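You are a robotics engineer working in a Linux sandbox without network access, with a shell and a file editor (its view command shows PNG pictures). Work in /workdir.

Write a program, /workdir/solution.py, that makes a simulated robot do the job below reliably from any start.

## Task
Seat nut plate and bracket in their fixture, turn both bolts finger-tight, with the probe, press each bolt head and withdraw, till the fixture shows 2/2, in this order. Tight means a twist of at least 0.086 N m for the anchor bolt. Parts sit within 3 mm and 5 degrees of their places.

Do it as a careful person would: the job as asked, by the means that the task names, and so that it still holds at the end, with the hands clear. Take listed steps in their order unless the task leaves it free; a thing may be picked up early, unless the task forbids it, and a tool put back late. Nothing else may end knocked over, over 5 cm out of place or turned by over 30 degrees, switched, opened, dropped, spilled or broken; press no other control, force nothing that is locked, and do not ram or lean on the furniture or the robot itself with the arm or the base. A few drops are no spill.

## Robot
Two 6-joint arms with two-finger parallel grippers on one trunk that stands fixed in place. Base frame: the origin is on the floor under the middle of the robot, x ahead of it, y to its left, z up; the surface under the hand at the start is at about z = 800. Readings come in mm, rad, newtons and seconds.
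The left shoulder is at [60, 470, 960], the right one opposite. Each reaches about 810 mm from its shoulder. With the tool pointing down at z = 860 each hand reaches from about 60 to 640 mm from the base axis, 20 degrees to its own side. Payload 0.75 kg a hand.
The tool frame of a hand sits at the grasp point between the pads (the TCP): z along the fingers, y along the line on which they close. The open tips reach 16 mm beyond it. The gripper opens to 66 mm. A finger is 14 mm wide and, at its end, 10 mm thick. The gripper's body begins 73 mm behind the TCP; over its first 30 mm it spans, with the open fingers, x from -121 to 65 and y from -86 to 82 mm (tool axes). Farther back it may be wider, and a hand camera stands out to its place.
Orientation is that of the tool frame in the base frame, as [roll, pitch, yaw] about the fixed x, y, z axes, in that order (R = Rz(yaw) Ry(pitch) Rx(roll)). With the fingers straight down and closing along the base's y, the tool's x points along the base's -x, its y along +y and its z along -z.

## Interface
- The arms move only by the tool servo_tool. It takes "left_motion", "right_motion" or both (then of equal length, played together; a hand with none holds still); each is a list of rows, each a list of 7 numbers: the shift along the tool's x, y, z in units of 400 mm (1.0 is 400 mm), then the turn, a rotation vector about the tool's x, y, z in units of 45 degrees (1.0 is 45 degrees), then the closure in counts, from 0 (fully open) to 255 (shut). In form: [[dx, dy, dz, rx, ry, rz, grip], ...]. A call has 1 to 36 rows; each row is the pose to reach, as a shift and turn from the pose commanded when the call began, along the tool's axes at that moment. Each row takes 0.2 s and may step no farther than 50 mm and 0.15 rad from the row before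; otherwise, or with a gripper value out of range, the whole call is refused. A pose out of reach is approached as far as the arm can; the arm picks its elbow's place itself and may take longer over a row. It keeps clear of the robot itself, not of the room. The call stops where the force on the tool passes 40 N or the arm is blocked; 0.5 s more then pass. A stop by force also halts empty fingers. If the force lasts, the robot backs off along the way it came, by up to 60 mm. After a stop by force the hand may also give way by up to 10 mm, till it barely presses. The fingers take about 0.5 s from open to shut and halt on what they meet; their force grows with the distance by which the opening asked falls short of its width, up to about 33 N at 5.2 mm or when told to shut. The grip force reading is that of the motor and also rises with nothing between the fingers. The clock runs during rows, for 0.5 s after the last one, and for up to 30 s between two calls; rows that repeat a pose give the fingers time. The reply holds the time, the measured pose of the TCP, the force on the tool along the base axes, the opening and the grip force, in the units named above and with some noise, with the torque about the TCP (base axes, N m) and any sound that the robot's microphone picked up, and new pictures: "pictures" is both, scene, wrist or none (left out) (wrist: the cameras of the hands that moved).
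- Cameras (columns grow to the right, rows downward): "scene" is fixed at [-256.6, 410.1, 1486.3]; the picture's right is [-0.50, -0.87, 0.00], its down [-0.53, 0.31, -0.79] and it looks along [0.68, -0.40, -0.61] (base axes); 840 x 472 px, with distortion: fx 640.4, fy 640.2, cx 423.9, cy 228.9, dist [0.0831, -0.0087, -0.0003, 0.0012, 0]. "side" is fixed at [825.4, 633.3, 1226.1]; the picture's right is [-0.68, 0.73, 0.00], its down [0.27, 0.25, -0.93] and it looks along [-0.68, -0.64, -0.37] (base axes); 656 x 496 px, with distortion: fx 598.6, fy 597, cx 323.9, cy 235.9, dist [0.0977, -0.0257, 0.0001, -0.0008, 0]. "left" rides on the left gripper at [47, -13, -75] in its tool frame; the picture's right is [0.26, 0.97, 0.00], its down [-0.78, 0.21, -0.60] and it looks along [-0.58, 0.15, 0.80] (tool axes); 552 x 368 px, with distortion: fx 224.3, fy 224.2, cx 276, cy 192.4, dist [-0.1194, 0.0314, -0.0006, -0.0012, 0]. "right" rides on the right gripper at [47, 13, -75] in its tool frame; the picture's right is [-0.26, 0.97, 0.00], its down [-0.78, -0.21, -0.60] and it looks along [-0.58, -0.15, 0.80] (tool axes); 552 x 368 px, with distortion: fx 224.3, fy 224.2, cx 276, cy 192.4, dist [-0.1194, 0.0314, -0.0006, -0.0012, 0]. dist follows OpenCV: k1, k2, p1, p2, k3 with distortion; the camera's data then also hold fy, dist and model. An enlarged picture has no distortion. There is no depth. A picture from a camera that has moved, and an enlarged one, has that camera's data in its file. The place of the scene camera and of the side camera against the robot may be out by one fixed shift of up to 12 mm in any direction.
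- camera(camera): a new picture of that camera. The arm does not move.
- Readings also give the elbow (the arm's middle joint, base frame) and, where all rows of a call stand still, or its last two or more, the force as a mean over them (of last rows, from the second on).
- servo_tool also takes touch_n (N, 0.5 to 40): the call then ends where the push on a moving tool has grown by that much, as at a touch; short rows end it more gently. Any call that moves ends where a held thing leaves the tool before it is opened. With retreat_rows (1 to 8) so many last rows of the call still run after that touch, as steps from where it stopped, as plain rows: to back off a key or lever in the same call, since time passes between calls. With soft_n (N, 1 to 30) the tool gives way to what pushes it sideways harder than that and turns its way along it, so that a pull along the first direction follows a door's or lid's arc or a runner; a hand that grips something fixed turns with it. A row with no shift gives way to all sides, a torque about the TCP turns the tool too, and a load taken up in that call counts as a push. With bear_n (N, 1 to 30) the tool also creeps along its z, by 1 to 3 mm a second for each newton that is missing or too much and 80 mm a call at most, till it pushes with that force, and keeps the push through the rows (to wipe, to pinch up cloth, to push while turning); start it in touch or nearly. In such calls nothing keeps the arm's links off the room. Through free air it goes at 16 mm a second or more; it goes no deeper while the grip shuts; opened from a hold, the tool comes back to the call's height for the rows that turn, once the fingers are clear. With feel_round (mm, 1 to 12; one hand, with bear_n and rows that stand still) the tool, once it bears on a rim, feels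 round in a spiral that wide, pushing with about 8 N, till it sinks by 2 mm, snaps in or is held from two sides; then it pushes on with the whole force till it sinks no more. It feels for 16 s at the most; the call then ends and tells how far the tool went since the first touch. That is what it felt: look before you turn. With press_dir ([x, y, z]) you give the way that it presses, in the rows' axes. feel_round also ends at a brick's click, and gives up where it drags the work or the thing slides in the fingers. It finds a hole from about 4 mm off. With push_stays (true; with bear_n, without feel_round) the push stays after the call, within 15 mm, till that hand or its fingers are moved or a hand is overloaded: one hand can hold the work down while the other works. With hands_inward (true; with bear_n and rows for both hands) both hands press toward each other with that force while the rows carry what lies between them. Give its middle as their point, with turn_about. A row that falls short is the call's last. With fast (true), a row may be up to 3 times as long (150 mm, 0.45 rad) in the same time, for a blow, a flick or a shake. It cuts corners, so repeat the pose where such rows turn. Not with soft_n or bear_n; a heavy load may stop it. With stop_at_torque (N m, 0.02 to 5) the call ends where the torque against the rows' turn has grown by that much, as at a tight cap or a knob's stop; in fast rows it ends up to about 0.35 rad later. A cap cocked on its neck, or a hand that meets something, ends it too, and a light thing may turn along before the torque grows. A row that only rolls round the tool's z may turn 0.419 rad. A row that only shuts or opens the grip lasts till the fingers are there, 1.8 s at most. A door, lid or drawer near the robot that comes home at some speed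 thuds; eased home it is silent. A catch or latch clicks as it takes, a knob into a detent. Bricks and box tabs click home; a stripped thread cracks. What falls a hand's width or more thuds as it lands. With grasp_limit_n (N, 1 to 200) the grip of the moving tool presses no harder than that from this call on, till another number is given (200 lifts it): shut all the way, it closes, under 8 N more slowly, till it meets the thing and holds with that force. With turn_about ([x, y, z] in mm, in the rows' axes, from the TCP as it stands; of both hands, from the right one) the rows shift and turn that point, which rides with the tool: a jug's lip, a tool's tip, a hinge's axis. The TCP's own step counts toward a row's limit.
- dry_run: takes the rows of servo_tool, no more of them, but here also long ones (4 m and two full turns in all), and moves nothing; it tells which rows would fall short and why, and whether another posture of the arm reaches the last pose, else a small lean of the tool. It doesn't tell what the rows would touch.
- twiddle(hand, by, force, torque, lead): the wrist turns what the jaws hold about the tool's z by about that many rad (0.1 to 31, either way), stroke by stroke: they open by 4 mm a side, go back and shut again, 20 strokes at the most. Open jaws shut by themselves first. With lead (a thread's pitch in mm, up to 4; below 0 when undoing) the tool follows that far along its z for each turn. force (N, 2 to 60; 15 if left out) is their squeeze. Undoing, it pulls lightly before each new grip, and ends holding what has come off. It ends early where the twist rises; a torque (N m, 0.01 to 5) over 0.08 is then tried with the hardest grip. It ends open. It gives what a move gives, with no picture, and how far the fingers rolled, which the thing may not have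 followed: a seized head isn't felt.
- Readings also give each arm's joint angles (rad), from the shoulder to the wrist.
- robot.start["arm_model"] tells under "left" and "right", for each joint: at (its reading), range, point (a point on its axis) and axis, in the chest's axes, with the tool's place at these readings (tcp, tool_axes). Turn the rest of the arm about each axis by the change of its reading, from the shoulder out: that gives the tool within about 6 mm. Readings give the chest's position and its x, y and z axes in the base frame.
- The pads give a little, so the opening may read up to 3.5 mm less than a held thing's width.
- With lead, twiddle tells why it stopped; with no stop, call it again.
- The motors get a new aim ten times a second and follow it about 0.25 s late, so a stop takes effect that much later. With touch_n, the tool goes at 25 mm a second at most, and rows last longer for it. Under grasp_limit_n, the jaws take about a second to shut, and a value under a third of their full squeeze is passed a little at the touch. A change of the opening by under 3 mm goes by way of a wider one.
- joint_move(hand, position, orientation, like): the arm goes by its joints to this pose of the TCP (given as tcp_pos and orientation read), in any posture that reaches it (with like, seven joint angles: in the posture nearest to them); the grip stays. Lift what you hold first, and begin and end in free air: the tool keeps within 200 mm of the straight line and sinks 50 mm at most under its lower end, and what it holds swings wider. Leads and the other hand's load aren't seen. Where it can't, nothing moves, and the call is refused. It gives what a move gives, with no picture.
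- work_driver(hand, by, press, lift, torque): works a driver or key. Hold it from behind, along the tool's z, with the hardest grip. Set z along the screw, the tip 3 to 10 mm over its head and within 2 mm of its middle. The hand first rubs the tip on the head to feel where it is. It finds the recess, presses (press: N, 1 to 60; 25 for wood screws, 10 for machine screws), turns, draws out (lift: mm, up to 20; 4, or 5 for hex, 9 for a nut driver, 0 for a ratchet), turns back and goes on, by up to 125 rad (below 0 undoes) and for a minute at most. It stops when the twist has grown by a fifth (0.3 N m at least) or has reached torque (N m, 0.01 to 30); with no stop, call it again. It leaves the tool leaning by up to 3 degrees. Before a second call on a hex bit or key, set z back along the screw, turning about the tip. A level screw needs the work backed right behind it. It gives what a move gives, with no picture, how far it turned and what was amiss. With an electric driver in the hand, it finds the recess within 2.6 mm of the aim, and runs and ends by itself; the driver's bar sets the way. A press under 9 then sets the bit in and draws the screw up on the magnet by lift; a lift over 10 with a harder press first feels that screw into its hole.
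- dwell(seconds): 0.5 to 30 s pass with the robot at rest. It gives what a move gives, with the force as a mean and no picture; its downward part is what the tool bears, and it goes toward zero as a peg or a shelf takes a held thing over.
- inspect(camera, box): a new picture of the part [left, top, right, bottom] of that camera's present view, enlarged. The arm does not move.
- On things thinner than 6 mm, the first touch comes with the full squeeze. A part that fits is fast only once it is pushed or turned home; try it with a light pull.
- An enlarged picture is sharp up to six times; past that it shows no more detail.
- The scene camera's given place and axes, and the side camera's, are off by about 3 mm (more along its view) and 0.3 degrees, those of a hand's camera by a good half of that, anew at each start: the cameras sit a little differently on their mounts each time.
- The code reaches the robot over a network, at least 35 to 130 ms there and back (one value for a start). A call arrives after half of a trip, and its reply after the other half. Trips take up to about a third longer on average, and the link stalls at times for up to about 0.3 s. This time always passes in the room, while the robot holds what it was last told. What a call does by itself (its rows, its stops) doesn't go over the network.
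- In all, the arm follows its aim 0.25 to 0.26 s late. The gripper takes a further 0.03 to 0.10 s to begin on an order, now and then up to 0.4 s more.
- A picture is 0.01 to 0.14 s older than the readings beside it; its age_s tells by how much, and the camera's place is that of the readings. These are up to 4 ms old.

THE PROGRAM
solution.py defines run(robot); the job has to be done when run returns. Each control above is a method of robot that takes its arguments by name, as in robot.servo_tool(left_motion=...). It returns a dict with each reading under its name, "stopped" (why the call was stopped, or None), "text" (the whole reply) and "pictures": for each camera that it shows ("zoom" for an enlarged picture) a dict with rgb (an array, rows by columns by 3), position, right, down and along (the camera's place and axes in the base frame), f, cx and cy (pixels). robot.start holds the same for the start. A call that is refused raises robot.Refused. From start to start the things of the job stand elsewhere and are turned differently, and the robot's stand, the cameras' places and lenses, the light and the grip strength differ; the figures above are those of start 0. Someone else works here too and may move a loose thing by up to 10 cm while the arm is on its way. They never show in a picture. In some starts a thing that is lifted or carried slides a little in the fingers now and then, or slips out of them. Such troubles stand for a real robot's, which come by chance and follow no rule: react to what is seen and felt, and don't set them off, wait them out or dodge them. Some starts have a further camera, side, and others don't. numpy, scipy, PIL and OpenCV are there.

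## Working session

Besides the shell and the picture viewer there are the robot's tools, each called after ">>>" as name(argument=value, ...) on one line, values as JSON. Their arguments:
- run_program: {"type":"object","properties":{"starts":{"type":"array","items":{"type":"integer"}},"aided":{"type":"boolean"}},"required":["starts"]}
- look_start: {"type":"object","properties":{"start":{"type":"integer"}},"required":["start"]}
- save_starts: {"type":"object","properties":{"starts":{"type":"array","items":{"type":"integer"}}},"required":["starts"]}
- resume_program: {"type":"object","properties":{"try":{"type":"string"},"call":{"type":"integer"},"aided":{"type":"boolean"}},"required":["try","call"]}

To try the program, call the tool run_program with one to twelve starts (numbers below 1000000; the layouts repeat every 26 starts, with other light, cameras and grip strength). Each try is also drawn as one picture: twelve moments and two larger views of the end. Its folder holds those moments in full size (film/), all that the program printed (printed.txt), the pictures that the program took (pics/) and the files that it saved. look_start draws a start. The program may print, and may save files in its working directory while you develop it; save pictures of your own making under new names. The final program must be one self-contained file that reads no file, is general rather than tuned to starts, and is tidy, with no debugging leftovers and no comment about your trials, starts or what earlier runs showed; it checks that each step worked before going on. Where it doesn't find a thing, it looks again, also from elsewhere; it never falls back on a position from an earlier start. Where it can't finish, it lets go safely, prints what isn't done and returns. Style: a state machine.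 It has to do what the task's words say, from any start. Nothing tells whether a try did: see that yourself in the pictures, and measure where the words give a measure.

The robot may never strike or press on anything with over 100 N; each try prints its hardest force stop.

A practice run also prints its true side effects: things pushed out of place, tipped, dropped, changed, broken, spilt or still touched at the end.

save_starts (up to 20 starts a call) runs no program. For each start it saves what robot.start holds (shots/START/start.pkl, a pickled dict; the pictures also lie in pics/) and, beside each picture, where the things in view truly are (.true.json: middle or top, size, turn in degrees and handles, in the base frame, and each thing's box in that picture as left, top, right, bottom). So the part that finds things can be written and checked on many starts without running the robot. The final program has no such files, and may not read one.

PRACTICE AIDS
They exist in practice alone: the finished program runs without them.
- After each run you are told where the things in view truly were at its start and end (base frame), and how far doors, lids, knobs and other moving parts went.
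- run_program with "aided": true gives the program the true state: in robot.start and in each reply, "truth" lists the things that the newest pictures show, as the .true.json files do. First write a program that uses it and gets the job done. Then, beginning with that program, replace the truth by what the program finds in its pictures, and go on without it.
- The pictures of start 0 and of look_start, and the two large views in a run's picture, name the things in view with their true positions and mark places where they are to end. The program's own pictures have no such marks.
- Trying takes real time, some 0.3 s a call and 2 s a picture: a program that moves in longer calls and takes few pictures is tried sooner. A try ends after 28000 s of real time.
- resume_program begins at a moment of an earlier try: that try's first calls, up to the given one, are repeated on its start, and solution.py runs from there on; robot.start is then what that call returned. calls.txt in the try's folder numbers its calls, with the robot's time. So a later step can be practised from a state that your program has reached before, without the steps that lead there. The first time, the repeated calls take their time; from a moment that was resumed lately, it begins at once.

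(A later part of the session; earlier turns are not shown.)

```bash
cd /workdir; cat src/i_bench.py src/g_arm.py
```

```text
# ---------------------------------------------------------------- the bench: its things, and the room between them

FRONT, BACK, RIGHT_END, LEFT_END = -117.5, 152.0, -450.0, 520.0     # the free strip of the bench, about the fixture
FURNITURE = Shape([box((FRONT, 600), (-570, 1200), (-40, 0)), box((BACK + 2, 600), (-290, 290), (0, 12)),
                   box((172, 600), (-570, 1200), (0, 64)), box((220, 280), (-280, -205), (0, 130)),
                   box((220, 280), (205, 280), (0, 130)), box((200, 600), (560, 1200), (0, 420))], 200)
ROBOT_BEAM = Shape([box((-200, 195), (-640, 640), (600, 845))], 200)
UNSEEN = {shape: Shape([box((215, 1000), (-1000, 1000), (600, TABLE + shape.high[2] + 10))], 400)
          for shape in (PLATE, BRACKET, BOLT, PROBE)}               # the room that a thing of unknown place may take up


def lattice(x, y, z, step):
    """Points on the faces of a box."""
    points = np.array(list(itertools.product(*(np.linspace(a, b, int(abs(b - a) / step) + 2) for a, b in (x, y, z)))))
    return points[((points == points.min(axis=0)) | (points == points.max(axis=0))).any(axis=1)]


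def hand_cloud():
    """Rows of point, wanted clearance, and the side to which the point moves as the fingers open."""
    rows = []
    for z, half, thick in ((16.2, 7.5, 9.7), (12, 7.5, 9.7), (8, 7.5, 9.7), (3, 7.5, 9.7), (-3, 7.5, 9.7), (-8, 7.5, 9.7),
                           (-13, 8.5, 23.5), (-20, 18.5, 23.5), (-28, 18.5, 23.5), (-35, 18.5, 23.5), (-42, 27, 25.5),
                           (-56, 27, 25.5), (-70, 27, 25.5)):
        outline = np.unique(lattice((-half, half), (0 if z > -10 else 3, thick), (z, z), 4 if z > -15 else 8), axis=0)
        rows += [(x, side * y, z, np.interp(z, (-60, -30, 0), (4, 1.6, 1.6)), side) for x, y, _ in outline for side in (1, -1)]
    for x, y, z in (((-40, 30), (-86, 86), (-110, -73)), ((25, 66), (-32, 32), (-110, -72)),
                    ((-122, -35), (-40, 40), (-165, -88)), ((-45, 35), (-45, 45), (-200, -110))):
        rows += [(*point, 7, 0) for point in lattice(x, y, z, 19)]
    return np.array(rows)


HAND = hand_cloud()


class Bench:
    """Knows where the things are, keeps that up from pictures, and tells how much room a motion has."""

    def __init__(self, belief):
        self.belief = belief
        self.fixture, self.holder, self.block = Body('fixture', FIXTURE), Body('holder', HOLDER), Body('block', BLOCK)
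        self.plate, self.bracket, self.probe = Body('nut plate', PLATE), Body('bracket', BRACKET), Body('probe', PROBE)
        self.bolts = [Body('first bolt', BOLT), Body('second bolt', BOLT)]
        self.loose = [self.probe, self.bracket, self.plate, *self.bolts]
        self.things = [self.fixture, self.holder, self.block, *self.loose]

    def set_down(self, thing, pose, mm, degrees):
        if thing.rider is not None:
            thing.rider.held = None
        thing.local, thing.rider, thing.examined = pose, None, False
        self.belief.reset(thing, spread(mm, degrees), () if thing is self.fixture else self.fixture.links(pose[:3, 3]))

    def settle_at(self, thing, pose):
        """Takes a well seen pose; if it is near one of rest on the bench, that is what it is."""
        shape = thing.shape
        tilt = min(STANCES.get(shape, (0,)), key=lambda tilt: abs(tilt - tilt_of(pose)))
        rest = unspun(shape, resting(shape, *carry(pose, shape.middle)[:2], heading_of(pose), tilt), pose)
        if np.linalg.norm(carry(rest, shape.corners) - carry(pose, shape.corners), axis=1).max() < 3 + shape.radius / 40:
            self.set_down(thing, rest, (1.5, 1.5, 0.4), (0.3, 0.3, 2) if tilt % np.pi == 0 else 2)
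        else:
            self.set_down(thing, pose, 1.0, 60 / shape.radius)
        thing.examined = True

    def level(self, thing, height):
        """Takes a thing to stand upright on the fixture at this height."""
        heading = np.arctan2(thing.pose[1, 0], thing.pose[0, 0])
        self.set_down(thing, resting(thing.shape, *thing.middle[:2], heading, 0, TABLE + height), (0.8, 0.8, 0.5), (0.2, 0.2, 40 / thing.shape.radius))
        thing.examined = True

    def fix(self, thing, height):
        self.level(thing, height)
        self.loose.remove(thing)

    def holds(self, point):
        x, y, z = carry(inverse(self.fixture.pose), point)
        return FRONT - 3 < x < BACK + 22 and RIGHT_END < y < LEFT_END and -10 < z < 160

    def admits(self, thing, pose, depth):
        """Whether a thing at this pose would sink into nothing by more than that depth; a bolt's shank may."""
        cloud = thing.shape.cloud
        cloud = carry(pose, cloud[cloud[:, 2] >= SHANK] if thing.shape is BOLT else cloud)
        solid = [pair for pair in self.obstacles([thing]) if pair[0] not in UNSEEN.values() and pair[0] is not HOLDER]
        return self.clearance(cloud, np.full(len(cloud), -depth), solid, 0.1) > 0

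    @staticmethod
    @contextlib.contextmanager
    def without(thing):
        """For planning: as if a thing were not there."""
        before, thing.local, thing.examined = (thing.local, thing.examined), None, True
        try:
            yield
        finally:
            thing.local, thing.examined = before

    def let_fall(self, thing):
        """Takes a thing that has left a hand to lie straight below, on whatever is there."""
        self.set_down(thing, thing.pose, 5, 5)
        while thing.middle[2] > TABLE and self.admits(thing, shift(0, 0, -3) @ thing.pose, 1):
            thing.local = shift(0, 0, -3) @ thing.pose

    def lose(self, thing):
        self.set_down(thing, thing.pose, 1, 1)
        thing.last_seen, thing.local = thing.middle, None

    def take_up(self, thing, arm, local):
        thing.local, thing.rider, arm.held = local, arm, thing
        self.belief.reset(thing, spread((1.0, 0.8, 1.0), (1, 1, 5)) if thing.shape is BOLT else spread((1.5, 0.8, 1.5), (3, 4, 3)))

    def note_swing(self, thing, view):
        """Takes it in if a picture shows that a held thing has swung about the line between the pads."""
        shape, believed, pads = thing.shape, thing.pose, thing.rider.pose @ shift(0, 0, 13)
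        widest, spins = (56 * DEG, np.arange(4) * 15 * DEG) if shape is BOLT else (21 * DEG, (0,))
        poses = [pads @ turn(Y * swing) @ inverse(pads) @ believed @ turn(Z * spin)
                 for swing in np.linspace(-widest, widest, 15) for spin in spins]
        fits = [view.refine(shape, fit.pose, fit.pose, spread((1.5, 0.7, 1.5), (2, 4, 4), pads), 1.5)
                for fit in view.search(shape, poses, 5)[:4]]
        best = max(fits, key=lambda fit: fit.support, default=Fit(believed))
        unswung = view.locate(shape, believed, spread(1.0, (1, 1, 10 if shape is BOLT else 1), believed))
        swung = best.pose[:3, 2] @ believed[:3, 2] < np.cos(7 * DEG) or length((best.pose - believed)[:3, 3]) > 4
        say('   SWING', thing.name, '%.2f -> %.2f' % (unswung.support, best.support), tw(twist_between(believed, best.pose)))
        if swung and best.support > max(0.56, unswung.support + 0.06):
            say('   SWUNG')
            self.take_up(thing, thing.rider, inverse(thing.rider.pose) @ best.pose)

    def blockers(self, view, seen=None):
        """What may stand between a camera and a thing."""
        found = [(thing.shape, thing.pose, 0.6) for thing in self.things if thing.found and thing is not seen]
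        arm = view.source.rider
        return found + ([] if arm is None else [(finger_shape(arm.gap, whole=True), arm.pose, 0.8)])

    def track(self, thing, view, least=0.45):
        """Fits a thing near where it is expected; a good fit goes into the belief."""
        if view is None:
            return False
        view.camera, view.blockers = view.source.pose, self.blockers(view, thing)
        expected = thing.pose
        origin = expected[:3, 3]
        links = thing.links(origin) + [(part, -link) for part, link in view.source.links(origin)]
        distance = length(thing.middle - view.eye)
        doubt = self.belief.doubt(links) + spread(np.array([1, 1, 5]) * (0.06 + distance / 1500), 0.2, view.camera)
        if thing.shape is BOLT:     # the top of its head shows well, its flange and so its tilt don't
            about_top = lever(-BOLT_TOP * expected[:3, 2])
            doubt += about_top @ spread(0, (5, 5, 0), expected) @ about_top.T
        fit = view.locate(thing.shape, expected, doubt)
        if fit.support < least or fit.seen < 0.1:
            return False
        self.belief.learn(links, doubt, twist_between(expected, fit.pose), fit.information)
        view.camera = view.source.pose
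        return True

    def obstacles(self, without=()):
        fixed = [(ROBOT_BEAM, np.eye(4))] + ([(FURNITURE, self.fixture.pose)] if self.fixture.found else [])
        fixed += [(UNSEEN[thing.shape], np.eye(4)) for thing in self.loose if thing.rider is None and not thing.examined]
        return fixed + [(thing.shape, thing.pose) for thing in self.things
                        if thing.found and thing.rider is None and thing not in without]

    @staticmethod
    def clearance(points, wanted, obstacles, enough=12.0):
        """By how much the points clear the obstacles beyond what each of them wants, counted up to `enough`."""
        least = enough
        for shape, pose in obstacles:
            local = carry(inverse(pose), points)
            near = np.maximum(shape.low - local, local - shape.high).max(axis=1) < wanted + least
            for solid in shape.solids if near.any() else ():
                close = np.flatnonzero(near)
                close = close[np.maximum(solid.low - local[close], local[close] - solid.high).max(axis=1) < wanted[close] + least]
                if len(close):
                    least = min(least, (solid.distance(local[close]) - wanted[close]).min())
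        return least

    @staticmethod
    def arm_cloud(arm, q, gap, held=None):
        """Points of an arm, its hand and what that holds, with the clearance that each wants."""
        frames = arm.linkage.frames(q)
        elbow, wrist = frames[2][:3, 3], frames[4][:3, 3]
        links = np.vstack([np.linspace((arm.linkage.shoulder + elbow) / 2, elbow, 6), np.linspace(elbow, wrist, 12)])
        points = [carry(frames[-1], HAND[:, :3] + np.outer(HAND[:, 4], Y * gap / 2)), links]
        wanted = [HAND[:, 3], np.full(len(links), 45.0)]
        if held is not None:
            points.append(carry(frames[-1] @ held.local, held.shape.cloud))
            wanted.append(np.full(len(held.shape.cloud), 1.0))
        return np.vstack(points), np.concatenate(wanted)


# ---------------------------------------------------------------- moving a soft arm precisely

class Setback(Exception):
    """A step did not work out; the state that it belongs to may be tried again."""


class Stopped(Setback):
    """The robot ended a motion by itself."""


class Arm:
    """An arm that is told true poses. It allows for its joints' offsets and for the slack that their friction leaves.

    `aim` is what the motors were last told. `edges` tells, for each joint, by how much its aim must lead it before
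    it moves down or up.
    """
    OPEN = 66.0
    SCATTER = np.array([1.2, 2.0, 2.0, 2.0, 2.2, 2.2]) / 1000
    MOST_BIAS = np.array([15, 45, 35, 15, 20, 15]) / 1000
    DEFT = np.array([0.25, 0.02, 1, 1, 1, 0])      # how readily each joint is used for fine moves
    SUBSETS = np.array(list(itertools.product((False, True), repeat=6)))[1:]

    def __init__(self, robot, side, belief):
        self.robot, self.side, self.belief = robot, side, belief
        self.linkage = Linkage(robot.start, side)
        self.offsets, self.closure, self.held = np.zeros(6), 0.0, None
        self.q = self.fused(self.read_joints(robot.start), self.read_pose(robot.start))
        self.gap, self.force = robot.start[side + '_finger_gap'], np.zeros(3)
        self.aim, self.edges, self.heading = None, np.zeros((2, 6)), None
        self.forget_aim()
        belief.reset(self, np.diag((np.array([1.0, 1.0, 1.0, 2.5, 2.5, 3.0]) * DEG) ** 2))

    def forget_aim(self):
        sag = self.edges.mean(axis=0) * (0, 0.8, 0.8, 0, 0, 0)
        self.aim, self.edges, self.heading = self.q, sag + np.outer((-1, 1), self.slack(self.q)), np.zeros(6)

    def start_afresh(self):
        """Tells the motors outright to stay where they are, so that their aim is known again."""
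        aim, pose = self.q, self.linkage.tool(self.q)
        self.note(self.robot.joint_move(hand=self.side, position=pose[:3, 3].tolist(),
                                        orientation=Rotation.from_matrix(pose[:3, :3]).as_euler('xyz').tolist(),
                                        like=np.insert(aim * self.linkage.senses, 2, 0).tolist()))
        self.forget_aim()
        self.aim = aim

    def slack(self, q):
        """Half the play of each joint; that of the shoulder grows with the arm's reach."""
        reach = length(self.linkage.frames(q)[4][:2, 3] - self.linkage.shoulder[:2])
        return np.array([1.8, 2 + 0.04 * reach, 6.5, 2.6, 3.2, 2.4]) / 1000

    def read_pose(self, reply):
        axes = Rotation.from_euler('xyz', reply[self.side + '_orientation']).as_matrix()
        return frame(reply[self.side + '_tcp_pos'], *axes.T)

    def read_joints(self, reply):
        return np.delete(reply[self.side + '_joint angles'], 2) * self.linkage.senses

    def fused(self, rough, pose, roughness=0.0008):
        """The joint angles that agree best with rough ones and with a reading of the tool's pose."""
        weights = np.repeat([1 / 0.08, 1 / 0.0008], 3)
        effect, miss = self.linkage.jacobian(rough) * weights[:, None], twist_between(self.linkage.tool(rough), pose) * weights
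        return rough + np.linalg.solve(effect.T @ effect + np.eye(6) / roughness ** 2, effect.T @ miss)

    def note(self, reply):
        q = self.fused(self.read_joints(reply), self.read_pose(reply))
        travel = np.minimum(np.abs(q - self.q), 0.5)
        self.belief.loosen(self, np.diag((travel + 0.2 * travel.max()) * (np.array([1, 1.5, 2, 4, 4, 3]) / 1000) ** 2))
        self.q, self.gap, self.force = q, reply[self.side + '_finger_gap'], np.array(reply[self.side + '_force'])
        return reply

    def correct(self, change):
        self.offsets = self.offsets + change

    @property
    def joints(self):
        return self.q + self.offsets

    @property
    def pose(self):
        return self.linkage.tool(self.joints)

    @property
    def jacobian(self):
        return self.linkage.jacobian(self.joints)

    def send(self, aims, **options):
        """Tells the motors these joint angles in turn, with more rows between those that lie too far apart."""
        steps = []
        for last, aim in zip([self.aim, *aims], aims):
            twist = twist_between(self.linkage.tool(last), self.linkage.tool(aim))
            most = 0.4 if (aim[:5] == last[:5]).all() else 0.135
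            steps += list(np.linspace(last, aim, int(max(length(twist[:3]) / 46, length(twist[3:]) / most)) + 2)[1:])
        for first in range(0, len(steps), 36):
            back, piece = inverse(self.linkage.tool(self.aim)), steps[first:first + 36]
            rows = [np.r_[twist_between(np.eye(4), back @ self.linkage.tool(aim)) / np.repeat([400, np.pi / 4], 3),
                          self.closure].tolist() for aim in piece]
            reply = self.note(self.robot.servo_tool(**{self.side + '_motion': rows}, **options))
            self.aim = piece[-1]
            if reply['stopped']:
                self.forget_aim()
                raise Stopped(f'the {self.side} arm {reply["stopped"]}')

    def play(self, path, touching=False):
        """Runs through true joint angles, a row each, aiming past them by the slack.

        What a joint then still lacks is put down to its friction and load, unless the hand may be touching something.
        """
        for first in range(0, len(path), 24):
            piece = np.array(path[first:first + 24]) - self.offsets
            lead, slack, run, aims = self.aim - self.q, self.slack(self.q), np.zeros(6), []
            for q, step in zip(piece, np.diff(piece, axis=0, prepend=[self.q])):
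                edges = self.edges + np.outer((-1, 1), self.slack(q) - slack)
                lead = lead + np.minimum(np.abs(step) / 0.0008, 1) * (np.where(step > 0, edges[1], edges[0]) - lead)
                run = np.where(run * step < 0, 0, run) + step
                aims.append(q + lead)
            self.send(aims + aims[-1:])
            self.edges, moved = edges, np.abs(run) > 0.0008
            self.heading = np.where(moved, np.sign(run), self.heading)
            if not touching:
                self.learn_edges((piece[-1] - self.q) * moved, run)

    def learn_edges(self, lack, run):
        """Shifts the edge that each joint ran toward; after a long run the other edge follows it."""
        ahead, joints = (run > 0).astype(int), np.arange(6)
        edge = self.edges[ahead, joints] + np.clip(lack, -0.02, 0.02) * np.interp(np.abs(lack), (0.003, 0.012), (0.35, 0.8))
        usual, share = 2 * self.slack(self.q), np.minimum(np.abs(run) / 0.04, 1)
        sign = 2 * ahead - 1
        width = np.clip(sign * (edge - self.edges[1 - ahead, joints]), 0.6 * usual, 1.4 * usual)
        self.edges[ahead, joints], self.edges[1 - ahead, joints] = edge, edge - sign * (width + share * (usual - width))
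        bias = self.edges.mean(axis=0)
        self.edges += np.clip(bias, -self.MOST_BIAS, self.MOST_BIAS) - bias

    def paced(self, corners, pace):
        """Joint angles along straight runs between corners, at up to `pace` mm a row, easing in and out."""
        dense = np.vstack([np.linspace(a, b, 12, endpoint=False) for a, b in zip(corners, corners[1:])] + [corners[-1]])
        poses = [self.linkage.tool(q) for q in dense]
        twists = np.array([twist_between(a, b) for a, b in zip(poses, poses[1:])])
        cost = np.maximum(np.linalg.norm(twists[:, :3], axis=1), 330 * np.linalg.norm(twists[:, 3:], axis=1))
        way = np.r_[0, np.cumsum(cost + 1e-6)]
        steps = np.ones(int(way[-1] / pace) + 2)
        steps[[0, -1]] = 0.5
        marks = np.cumsum(steps) / steps.sum() * way[-1]
        return np.column_stack([np.interp(marks, way, column) for column in dense.T])

    def follow(self, corners, pace, touching=False):
        self.play(self.paced([self.joints, *corners], pace), touching)
        if not touching and length(self.miss(self.linkage.tool(corners[-1]), (0, 0, 0))[:3]) > 20:
            raise Setback(f'the {self.side} arm is held up')

    def glide(self, target, pace=12.0, touching=False):
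        """Goes the straight way to a pose."""
        start = self.pose
        twist = twist_between(start, target)
        shares = np.linspace(0, 1, int(length(twist[:3]) / 15) + 2)[1:]
        corners = self.linkage.solve(np.array([nudged(start, share * twist) for share in shares]))
        corners[:, 5] = np.unwrap(np.r_[self.joints[5], corners[:, 5]])[1:]
        self.follow(corners, pace, touching)

    def miss(self, target, point):
        """The twist from the hand to its target, about a point of the hand."""
        pose = self.pose
        return np.r_[carry(target, point) - carry(pose, point), twist_between(pose, target)[3:]]

    def settle(self, target, point=(0, 0, 10), across=0.6, upward=1.0, degrees=1.0):
        """Closes in on a pose, each time moving just those joints whose scatter is worth it; what is left is nudged."""
        weights, edges = 1 / np.r_[across, across, upward, np.broadcast_to(degrees, 3) * DEG], self.edges.copy()
        for _ in range(5):
            miss = self.miss(target, point) * weights
            if np.abs(miss).max() < 1:
                return
            if (self.jacobian @ (self.edges - edges).mean(axis=0))[2] < -5 and miss[2] * upward < -2:
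                self.edges = edges
                raise Setback(f'the {self.side} hand rests on something')
            effect = lever(self.pose[:3, :3] @ point) @ self.jacobian * weights[:, None]
            slack, best = self.slack(self.q), (np.inf, None)
            for subset in self.SUBSETS:
                part, step = effect[:, subset], np.zeros(6)
                step[subset] = np.linalg.solve(part.T @ part + 300 * np.eye(subset.sum()), part.T @ miss)
                scatter = np.hypot(self.SCATTER, 0.25 * slack * (step * self.heading < 0)) * subset
                cost = ((miss - effect @ step) ** 2).sum() + 0.5 * ((effect * scatter) ** 2).sum()
                best = min(best, (cost, step), key=lambda pair: pair[0])
            self.play([self.joints + best[1] * min(1, 0.03 / max(np.abs(best[1]).max(), 1e-9))])
        for _ in range(4):
            if np.abs(self.miss(target, point) * weights)[:3].max() > 1.3:
                self.nudge(target, point)

    def nudge(self, target, point, touching=False):
        """Brings a point of the hand a little way to its target, sparing the shoulder, which has the most play."""
        effect, miss = (lever(self.pose[:3, :3] @ point) @ self.jacobian)[:3] * self.DEFT, self.miss(target, point)[:3]
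        step = np.linalg.solve(effect @ effect.T + 100 * np.eye(3), miss) @ effect * self.DEFT
        self.play(np.linspace(self.joints, self.joints + step, int(length(miss) / 1.5) + 2)[1:], touching)

    def circle(self, point, radius):
        """Swings a point of the hand round its aim, with a little roll; from the wrist, so that the push stays the same."""
        ease = np.array([0.25, 0.02, 0.05, 1, 1, 0])
        effect = (lever(self.pose[:3, :3] @ point) @ self.jacobian)[:3] * ease
        angles = np.linspace(0, 3 * np.pi, 26)
        radii = radius * np.clip(np.minimum(angles, angles[::-1]) / 1.8, 0, 1)
        ways = np.column_stack([radii * np.cos(angles), radii * np.sin(angles), 0 * angles])
        steps = np.linalg.solve(effect @ effect.T + np.diag([0, 0, 30]), ways.T).T @ effect * ease
        steps[:, 5] = radii / 200 * np.sin(2.5 * angles)
        self.send(list(self.aim + steps[1:]) + [self.aim])

    def roll(self, angle, step=0.39, **options):
        """Turns the last joint alone to this true angle."""
        aim = np.r_[self.aim[:5], angle - self.offsets[5]]
        self.send(list(np.linspace(self.aim, aim, int(abs(aim[5] - self.aim[5]) / step) + 2)[1:]) + [aim] * 2, **options)

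    def wait(self, seconds):
        self.note(self.robot.dwell(seconds=seconds))

    def set_gap(self, gap):
        self.closure = float(np.clip(255 * (1 - gap / self.OPEN), 0, 255))
        self.send([self.aim] * 2)
```

```bash
cd /workdir; cat src/j_planner.py
```

```text
# ---------------------------------------------------------------- choosing grasps and ways

DOWN = np.diag([-1.0, 1.0, -1.0, 1.0])
TIPS, HEAD_GRIP, TURNING_GAP = 16.2, 20.5, 23.0      # the fingers' ends on the tool; their height and gap at a bolt
LEANS = np.arange(-8, 9) * 8 * DEG

# where the pads go, how far behind the fingers' ends, the width there, a cost, the room for each finger on letting go
SPOTS = {PLATE: [((0, y, z), depth, 23.8, abs(y) / 6 + cost, 3.5)
                 for y in (0, -12, 12, -30, 30) for z, depth, cost in ((8.5, 5, 0), (9.5, 3, 1))],
         BRACKET: [((29.5, y, z), 4, 3, abs(y) / 6 + (z - 26) / 1.5, 3) for y in (0, -12, 12) for z in (26, 28, 30, 32)],
         BOLT: [((0, 0, 23.2), 3.5, 16, 0, 3.5), ((0, 0, 23.5), 2, 16, 0.7, 3.5),
                ((0, 0, 5), 4.5, 9.8, 2, 4), ((0, 0, 17), 4.5, 22, 7, 3)],
         PROBE: [((0, 0, z), 6, 34, cost, 5) for z, cost in ((140, 0), (165, 1.5), (110, 1.5))]}


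class Grasp:
    """The tool's pose in a thing's frame, the thing's width there, and the room that each finger gets on letting go.

    A round thing is laid down with a `spin` about its z that keeps the fingers level.
    """

    def __init__(self, shape, hold, width, cost, release):
        self.hold, self.width, self.cost, self.release = hold, width, cost, release
        x, y, _ = np.cross(hold[:3, 1], Z) * np.copysign(1, np.cross(hold[:3, 1], Z) @ hold[:3, 2])
        self.spin = turn(-Z * np.arctan2(y, x) * (shape in STANCES))


class Leg:
    """One pick and place: the thing, the arm, its grasp and opening, the goal, and whether that is a stop on the bench."""

    def __init__(self, cost=np.inf, thing=None, arm=None, grasp=None, opening=None, goal=None):
        self.cost, self.thing, self.arm, self.grasp, self.opening, self.goal = cost, thing, arm, grasp, opening, goal
        self.interim = False


def grasps_on(shape, pose):
    """The ways to grip a thing that lies so: the fingers close level, and the tool may lean about that line."""
    axis = pose[:3, 2]
    if shape in (PLATE, BRACKET):
        closings = [pose[:3, 0], -pose[:3, 0]]
    elif abs(axis[2]) > np.cos(25 * DEG):
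        closings = [pose[:3, :3] @ (np.cos(a), np.sin(a), 0) for a in np.arange(0, 360, 30) * DEG]
    else:
        closings = [unit(np.cross(Z, axis)), unit(np.cross(axis, Z))]
    found, back = [], inverse(pose)
    for closing, lean in itertools.product(closings, LEANS):
        approach = turn(closing * lean)[:3, :3] @ unit(closing[2] * closing - Z)
        axes = np.cross(closing, approach), closing, approach
        for point, depth, *rest in SPOTS[shape]:
            at_head = shape is BOLT and point[2] > HEAD_GRIP
            off_flange = np.clip(7 * axes[0] @ axis, -3.5, 3.5) * at_head
            found.append(Grasp(shape, back @ frame(carry(pose, point), *axes) @ shift(off_flange, 0, depth - TIPS), *rest))
    return found


def turned_copies(shape, pose):
    """The poses in which a thing serves equally well."""
    count = {PLATE: 2, BRACKET: 1}.get(shape, 24)
    return np.array([pose @ turn(Z * 2 * np.pi * k / count) for k in range(count)])


class Planner:
    """Weighs grasps, places and ways by a cost: about 1 for a slight drawback, infinite for what can't be done."""
    EXTRA_LEG = 5.0
    CORNERS = np.array([(x, y, z) for x, y, z in ((66, 32, -72), (-122, 40, -88), (30, 86, -73), (-40, 86, -73))
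                        for y in (y, -y)])

    def __init__(self, bench, arms):
        self.bench, self.arms = bench, arms

    def strain(self, arm, tools, upright=1.0):
        """How ill these poses suit an arm: by their lean, its stretch and its joints' ends. Out of reach is infinite."""
        linkage = arm.linkage
        q = linkage.solve(tools) - arm.offsets
        spare = np.minimum(linkage.spare_reach(tools), linkage.spare_reach(shift(0, 0, 25) @ tools))
        lean = np.arccos(np.clip(-tools[..., 2, 2], -1, 1))
        lowest = (tools[..., 2, :3] @ self.CORNERS.T).min(axis=-1) + tools[..., 2, 3]
        cost = upright * (lean / 0.45) ** 2 + (np.maximum(75 - spare, 0) / 42) ** 2 + (q[..., 5] / 2.4) ** 4 + (q[..., 3] / 1.5) ** 2
        cost += (np.maximum(0.65 - q[..., 4], 0) / 0.17) ** 2 + (np.maximum(30 - spare, 0) / 6) ** 2
        unfit = (spare < 10) | (q[..., 4] < 0.3) | ((q < linkage.low + 0.15) | (q > linkage.high - 0.15)).any(axis=-1)
        wrist = linkage.to_wrist(tools)
        cramped = (wrist[..., 0] < 30) | (np.hypot(wrist[..., 0], wrist[..., 1]) < 120)
        return np.where(unfit | cramped | (lowest < TABLE + 7), np.inf, cost)

    def room(self, arm, q, gap, obstacles, held=None, enough=12.0):
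        return self.bench.clearance(*self.bench.arm_cloud(arm, q, gap, held), obstacles, enough)

    def tightness(self, arm, tool, gap, obstacles, grace=0.0):
        """A cost for the little room that a hand has at a pose, above it, and on its way back from it."""
        least = np.inf
        for pose in (tool, tool @ shift(0, 0, -18), tool @ shift(0, 0, -45), shift(0, 0, 25) @ tool):
            points, wanted = self.bench.arm_cloud(arm, arm.linkage.solve(pose), gap)
            if self.bench.clearance(points, wanted, obstacles, 0.1) < -grace:
                return np.inf
            high = points[:, 2] > tool[2, 3] - 4
            least = min(least, self.bench.clearance(points[high], wanted[high], obstacles, 8))
        return ((8 - least) / 5) ** 2

    def opening(self, arm, shape, pose, grasp, obstacles):
        """How wide to open for a grasp, and what it costs."""
        tool = pose @ grasp.hold
        points, _ = self.bench.arm_cloud(arm, arm.linkage.solve(tool), grasp.width + 3.5)
        if self.bench.clearance(points, np.full(len(points), 1.0), [(shape, pose)], 0.1) < 0:
            return np.inf, None
        for room, cost in ((8, 0), (4, 1.5)):
            cost += self.tightness(arm, tool, grasp.width + 2 * room, obstacles)
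            if cost < np.inf:
                return cost, grasp.width + 2 * room
        return np.inf, None

    def best_end(self, arm, grasp, goals, obstacles, extra, bound=np.inf, grace=0.0):
        """The goal, of several, at which this grasp costs least, and that cost."""
        goals = goals @ grasp.spin
        tools = goals @ grasp.hold
        costs, best = self.strain(arm, tools) + extra, (bound, None)
        for index in np.argsort(costs)[:24]:
            if costs[index] >= best[0]:
                break
            cost = costs[index] + self.tightness(arm, tools[index], grasp.width + 2 * grasp.release, obstacles, grace)
            if cost < best[0]:
                best = cost, goals[index]
        return best if best[1] is not None else (np.inf, None)

    def direct(self, thing, pose, goals, extra=0.0, bound=40.0):
        """The cheapest single pick and place from a pose to any of the goals."""
        grasps, obstacles = grasps_on(thing.shape, pose), self.bench.obstacles([thing])
        holds, options = np.array([grasp.hold for grasp in grasps]), []
        for arm in self.arms:
            starts = self.strain(arm, pose @ holds) + [grasp.cost for grasp in grasps]
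            starts += 0.1 * np.abs(arm.linkage.solve(pose @ holds) - arm.joints).max(axis=1)
            for index in np.flatnonzero(starts < bound):
                end = (self.strain(arm, goals @ (grasps[index].spin @ holds[index])) + extra).min()
                options.append((starts[index] + end, starts[index], arm, grasps[index]))
        best = Leg(bound)
        for least, start, arm, grasp in sorted(options, key=lambda option: option[0]):
            if least >= best.cost:
                break
            cost, opening = self.opening(arm, thing.shape, pose, grasp, obstacles)
            if least + cost < best.cost:
                end, goal = self.best_end(arm, grasp, goals, obstacles, extra, best.cost - start - cost)
                if goal is not None:
                    best = Leg(start + cost + end, thing, arm, grasp, opening, goal)
        return best if best.arm else Leg()

    def end_for(self, thing, goals, extra=0.0):
        """The best of the goals for a thing as it now sits in the hand, or None."""
        grasp = Grasp(thing.shape, inverse(thing.local), thing.rider.gap, 0, 3)
        return self.best_end(thing.rider, grasp, goals, self.bench.obstacles(), extra, grace=1.5)[1]

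    def free_places(self, thing, tilt):
        """Poses in which a thing can rest on the bench, clear of the others and of its edge, and how cramped each is."""
        shape, fixture = thing.shape, self.bench.fixture.pose
        obstacles = [pair for pair in self.bench.obstacles([thing]) if pair[0] is not FURNITURE]
        count = 1 if tilt == 0 and shape in STANCES else 12
        stances = [resting(shape, 0, 0, 2 * np.pi * k / count, tilt) for k in range(count)]
        margin, edge = (20, 45) if shape in STANCES else (12, 15)
        places, costs = [], []
        for x, y in itertools.product(range(-70, 111, 36), range(-260, 441, 40)):
            spot = carry(fixture, (x, y, 0))
            above = spot + np.outer((40, 100), Z)
            cramped = ((110 - self.bench.clearance(above, np.array([-50.0, 0.0]), obstacles, 110)) / 35) ** 2 + (max(x, 0) / 110) ** 2
            for stance in stances:
                pose = shift(*spot[:2], 0) @ stance
                cloud = carry(pose, shape.cloud)
                depth = carry(inverse(fixture), cloud)[:, 0]
                if FRONT + edge < depth.min() and depth.max() < BACK - margin:
                    if self.bench.clearance(cloud, np.full(len(cloud), margin), obstacles, 0.1) > 0:
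                        places += [pose @ turn(Z * k * np.pi / 6) for k in range(12 // count)]
                        costs += [cramped] * (12 // count)
        return np.array(places).reshape(-1, 4, 4), np.array(costs)

    def onward_costs(self, thing, places, goals, extra):
        """For each place, a low estimate of the cost of going on from there to the goals, or to a better stance."""
        grasps, obstacles = grasps_on(thing.shape, places[0]), self.bench.obstacles([thing])
        holds, best = np.array([grasp.hold for grasp in grasps]), np.full(len(places), np.inf)
        for arm in self.arms:
            if goals is None:
                ends = self.strain(arm, (places @ inverse(places[0]) @ self.righted(places[0]))[:, None] @ holds) + self.EXTRA_LEG
            else:
                ends = np.array([self.best_end(arm, grasp, goals, obstacles, extra, 15)[0] for grasp in grasps])
            best = np.minimum(best, (self.strain(arm, places[:, None] @ holds) + ends + [g.cost for g in grasps]).min(axis=1))
        return best

    @staticmethod
    def righted(pose):
        """A bolt that lies head down, tipped over its flange to lie head up."""
        return resting(BOLT, *carry(pose, BOLT.middle)[:2], heading_of(pose), BOLT_HEAD_UP)

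    def relay(self, thing, goals, extra, tilt, bound):
        """The first leg of a way to the goals by a stop on the bench in this stance."""
        (places, cramped), best, final = self.free_places(thing, tilt), Leg(bound), tilt < 90 * DEG
        if not len(places):
            return Leg()
        onward = self.onward_costs(thing, places, goals if final else None, extra) + cramped + self.EXTRA_LEG
        for _ in range(25):
            leg = self.direct(thing, thing.pose, places, onward, bound=best.cost - 1.5)
            if leg.arm is None:
                break
            apart = np.abs(places - leg.goal)[:, :, 2 * (thing.shape in STANCES):].sum(axis=(1, 2))
            index = int(apart.argmin())
            if final:
                cost = self.direct(thing, leg.goal, goals, extra).cost + self.EXTRA_LEG
            else:
                cost = self.direct(thing, leg.goal, self.righted(leg.goal)[None]).cost + 2 * self.EXTRA_LEG
            leg.cost, leg.interim = leg.cost - onward[index] + cramped[index] + cost, True
            best = min(best, leg, key=lambda leg: leg.cost)
            alike = (np.linalg.norm(places[:, :3, 3] - leg.goal[:3, 3], axis=1) < 45) & (places[:, :3, 2] @ leg.goal[:3, 2] > 0.8)
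            onward[alike] += min(cost + cramped[index] - onward[index], 4)
            onward[apart < 1e-3] = np.inf
        return best if best.arm else Leg()

    def best_relay(self, thing, goals, extra, best):
        """A leg to a stop on the bench, in any stance that leads on, if that beats the best leg so far."""
        tilt = tilt_of(thing.pose)
        for stance in STANCES[BOLT][:3] if thing.shape is BOLT else (0,):
            if best.cost > self.EXTRA_LEG + 3 and tilt - 90 * DEG < stance <= max(tilt + 10 * DEG, BOLT_HEAD_UP * (tilt > 20 * DEG)):
                best = min(best, self.relay(thing, goals, extra, stance, min(best.cost, 60)), key=lambda leg: leg.cost)
        return best

    def out_of_the_way(self, thing, tilt=0.0, needed=()):
        """Free places for a thing, and what each costs by how near it lies to the work and to spots that are needed."""
        places, costs = self.free_places(thing, tilt)
        apart = 240 if thing.shape is PROBE else 60 + thing.shape.radius
        others = [other.middle for other in [self.bench.fixture, *self.bench.loose] if other is not thing and other.found]
        for spot, distance, unit_length in [(spot, apart, 50) for spot in others] + [(spot, max(apart, 150), 20) for spot in needed]:
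            costs = costs + (np.maximum(distance - np.linalg.norm(places[:, :2, 3] - spot[:2], axis=1), 0) / unit_length) ** 2
        return places, costs

    def aside(self, thing, *needed):
        """The leg that takes a thing out of the way."""
        tilt = nearest_stance(thing.pose) if thing.shape is BOLT else 0.0
        places, costs = self.out_of_the_way(thing, tilt, needed)
        leg = self.direct(thing, thing.pose, places, costs) if len(places) else Leg()
        leg.interim = True
        return leg

    def next_leg(self, thing, goals, extra):
        """The next pick and place toward the goals: straight there, by way of the bench, or clearing something away."""
        best = self.direct(thing, thing.pose, goals, extra)
        others = [other for other in self.bench.loose if other is not thing and other.found]
        others.sort(key=lambda other: length(other.middle - thing.middle) - other.shape.radius)
        for other in others if best.cost > self.EXTRA_LEG + 3 else ():
            with self.bench.without(other):
                freed = self.direct(thing, thing.pose, goals, extra, min(best.cost - self.EXTRA_LEG, 14))
            leg = self.aside(other, thing.middle) if freed.arm else Leg()
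            if leg.arm:
                return leg
        best = self.best_relay(thing, goals, extra, best)
        for other in others:
            if best.arm is None:
                with self.bench.without(other):
                    freed = self.best_relay(thing, goals, extra, self.direct(thing, thing.pose, goals, extra))
                best = self.aside(other, thing.middle, freed.goal[:3, 3]) if freed.arm else best
        for other in sorted(others, key=lambda other: other.shape is not PROBE):
            spots = [thing.middle] + [goals[0][:3, 3]] * (other.shape is PROBE)
            if best.arm is None and min(length((other.middle - spot)[:2]) for spot in spots) < 100 + other.shape.radius:
                best = self.aside(other, *spots)
        if best.arm is None:
            raise Setback(f'there is no way to grip the {thing.name}')
        return best

    def turning(self, bolt):
        """How to turn a standing bolt: the cost, the arm, the tool's pose about its tips, and the free ends of its roll."""
        obstacles, tips = self.bench.obstacles([bolt]), carry(bolt.pose, (0, 0, HEAD_GRIP))
        rolls, best = np.linspace(-2.6, 2.6, 27), (np.inf, None, None, None)
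        for arm, lean in itertools.product(self.arms, np.arange(0, 8, 1.5) * DEG):
            attitude = turn(unit(np.cross(Z, arm.linkage.shoulder - tips)) * lean) @ DOWN
            tool = shift(tips) @ attitude @ shift(0, 0, -TIPS)
            spare = arm.linkage.spare_reach(tool)
            cost = (max(50 - spare, 0) / 15) ** 2 + (lean / (3 * DEG)) ** 2
            if spare < 8 or cost >= best[0]:
                continue
            q = arm.linkage.solve(shift(0, 0, TABLE + BOLT_HOME - bolt.pose[2, 3]) @ tool)
            free = [self.room(arm, np.r_[q[:5], roll], TURNING_GAP, obstacles, enough=1) > -2 for roll in rolls]
            runs = [rolls[list(run)] for is_free, run in itertools.groupby(range(len(rolls)), free.__getitem__) if is_free]
            run = max(runs, key=len, default=[0])
            cost += 12 / max(run[-1] - run[0], 1e-3)
            if len(run) > 5 and cost < best[0]:
                best = cost, arm, attitude, (run[0], run[-1])
        return best

    def route(self, arm, target):
        """Joint angles along a way to a pose: straight, as low as has room, and drawn in toward the shoulder if need be."""
        linkage, obstacles = arm.linkage, self.bench.obstacles()
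        margin = 11.0 if arm.held else 24.0
        first, last = arm.joints, linkage.solve(target, spare=3)
        ends = linkage.tool(first), linkage.tool(last)

        def room(q):
            return self.room(arm, q, arm.gap, obstacles, arm.held, margin)

        def raised(index, height, pull):
            pose = linkage.tool(first + shares[index] * (last - first))
            spot = ends[0][:3, 3] + shares[index] * (ends[1][:3, 3] - ends[0][:3, 3])
            inward = unit((linkage.shoulder - spot) * [1, 1, 0]) * pull * min(1, 4 * shares[index], 4 - 4 * shares[index])
            q = linkage.solve(shift(spot + inward + Z * height - pose[:3, 3]) @ pose, spare=8)
            rolled = first[5] + shares[index] * (last[5] - first[5])
            return np.r_[q[:5], np.clip(rolled + wrapped(q[5] - rolled), -2.97, 2.97)]

        at_ends = room(first), room(last)
        if at_ends[1] < -1:
            raise Setback(f'the {arm.side} arm has no room where it is to go')
        way = max(length(ends[1][:3, 3] - ends[0][:3, 3]), 130 * np.abs(last - first)[3:].max())
        shares = np.linspace(0, 1, int(way / 14) + 2)
        wanted = np.minimum(margin, np.minimum(at_ends[0] + 0.3 * way * shares, at_ends[1] + 0.3 * way * (1 - shares))) - 1
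        best = (-np.inf, None)
        for pull in (0, 70, 150):
            heights = np.zeros(len(shares))
            for index in range(1, len(shares) - 1):
                while heights[index] < 260 and room(raised(index, heights[index], pull)) < wanted[index]:
                    heights[index] += 7 + 0.25 * heights[index]
            heights = np.minimum(np.maximum.accumulate(heights), np.maximum.accumulate(heights[::-1])[::-1])
            heights = np.max([np.pad(heights, 2)[k:k + len(heights)] for k in range(5)], axis=0)
            path = [raised(index, height, pull) for index, height in enumerate(heights)]
            lack = min(room(q) - want for q, want in zip(path, wanted))
            best = max(best, (lack, path + [last]), key=lambda pair: pair[0])
            if lack > -2:
                break
        if best[0] < 3 - margin:
            raise Setback(f'the {arm.side} arm has no free way')
        return best[1]
```

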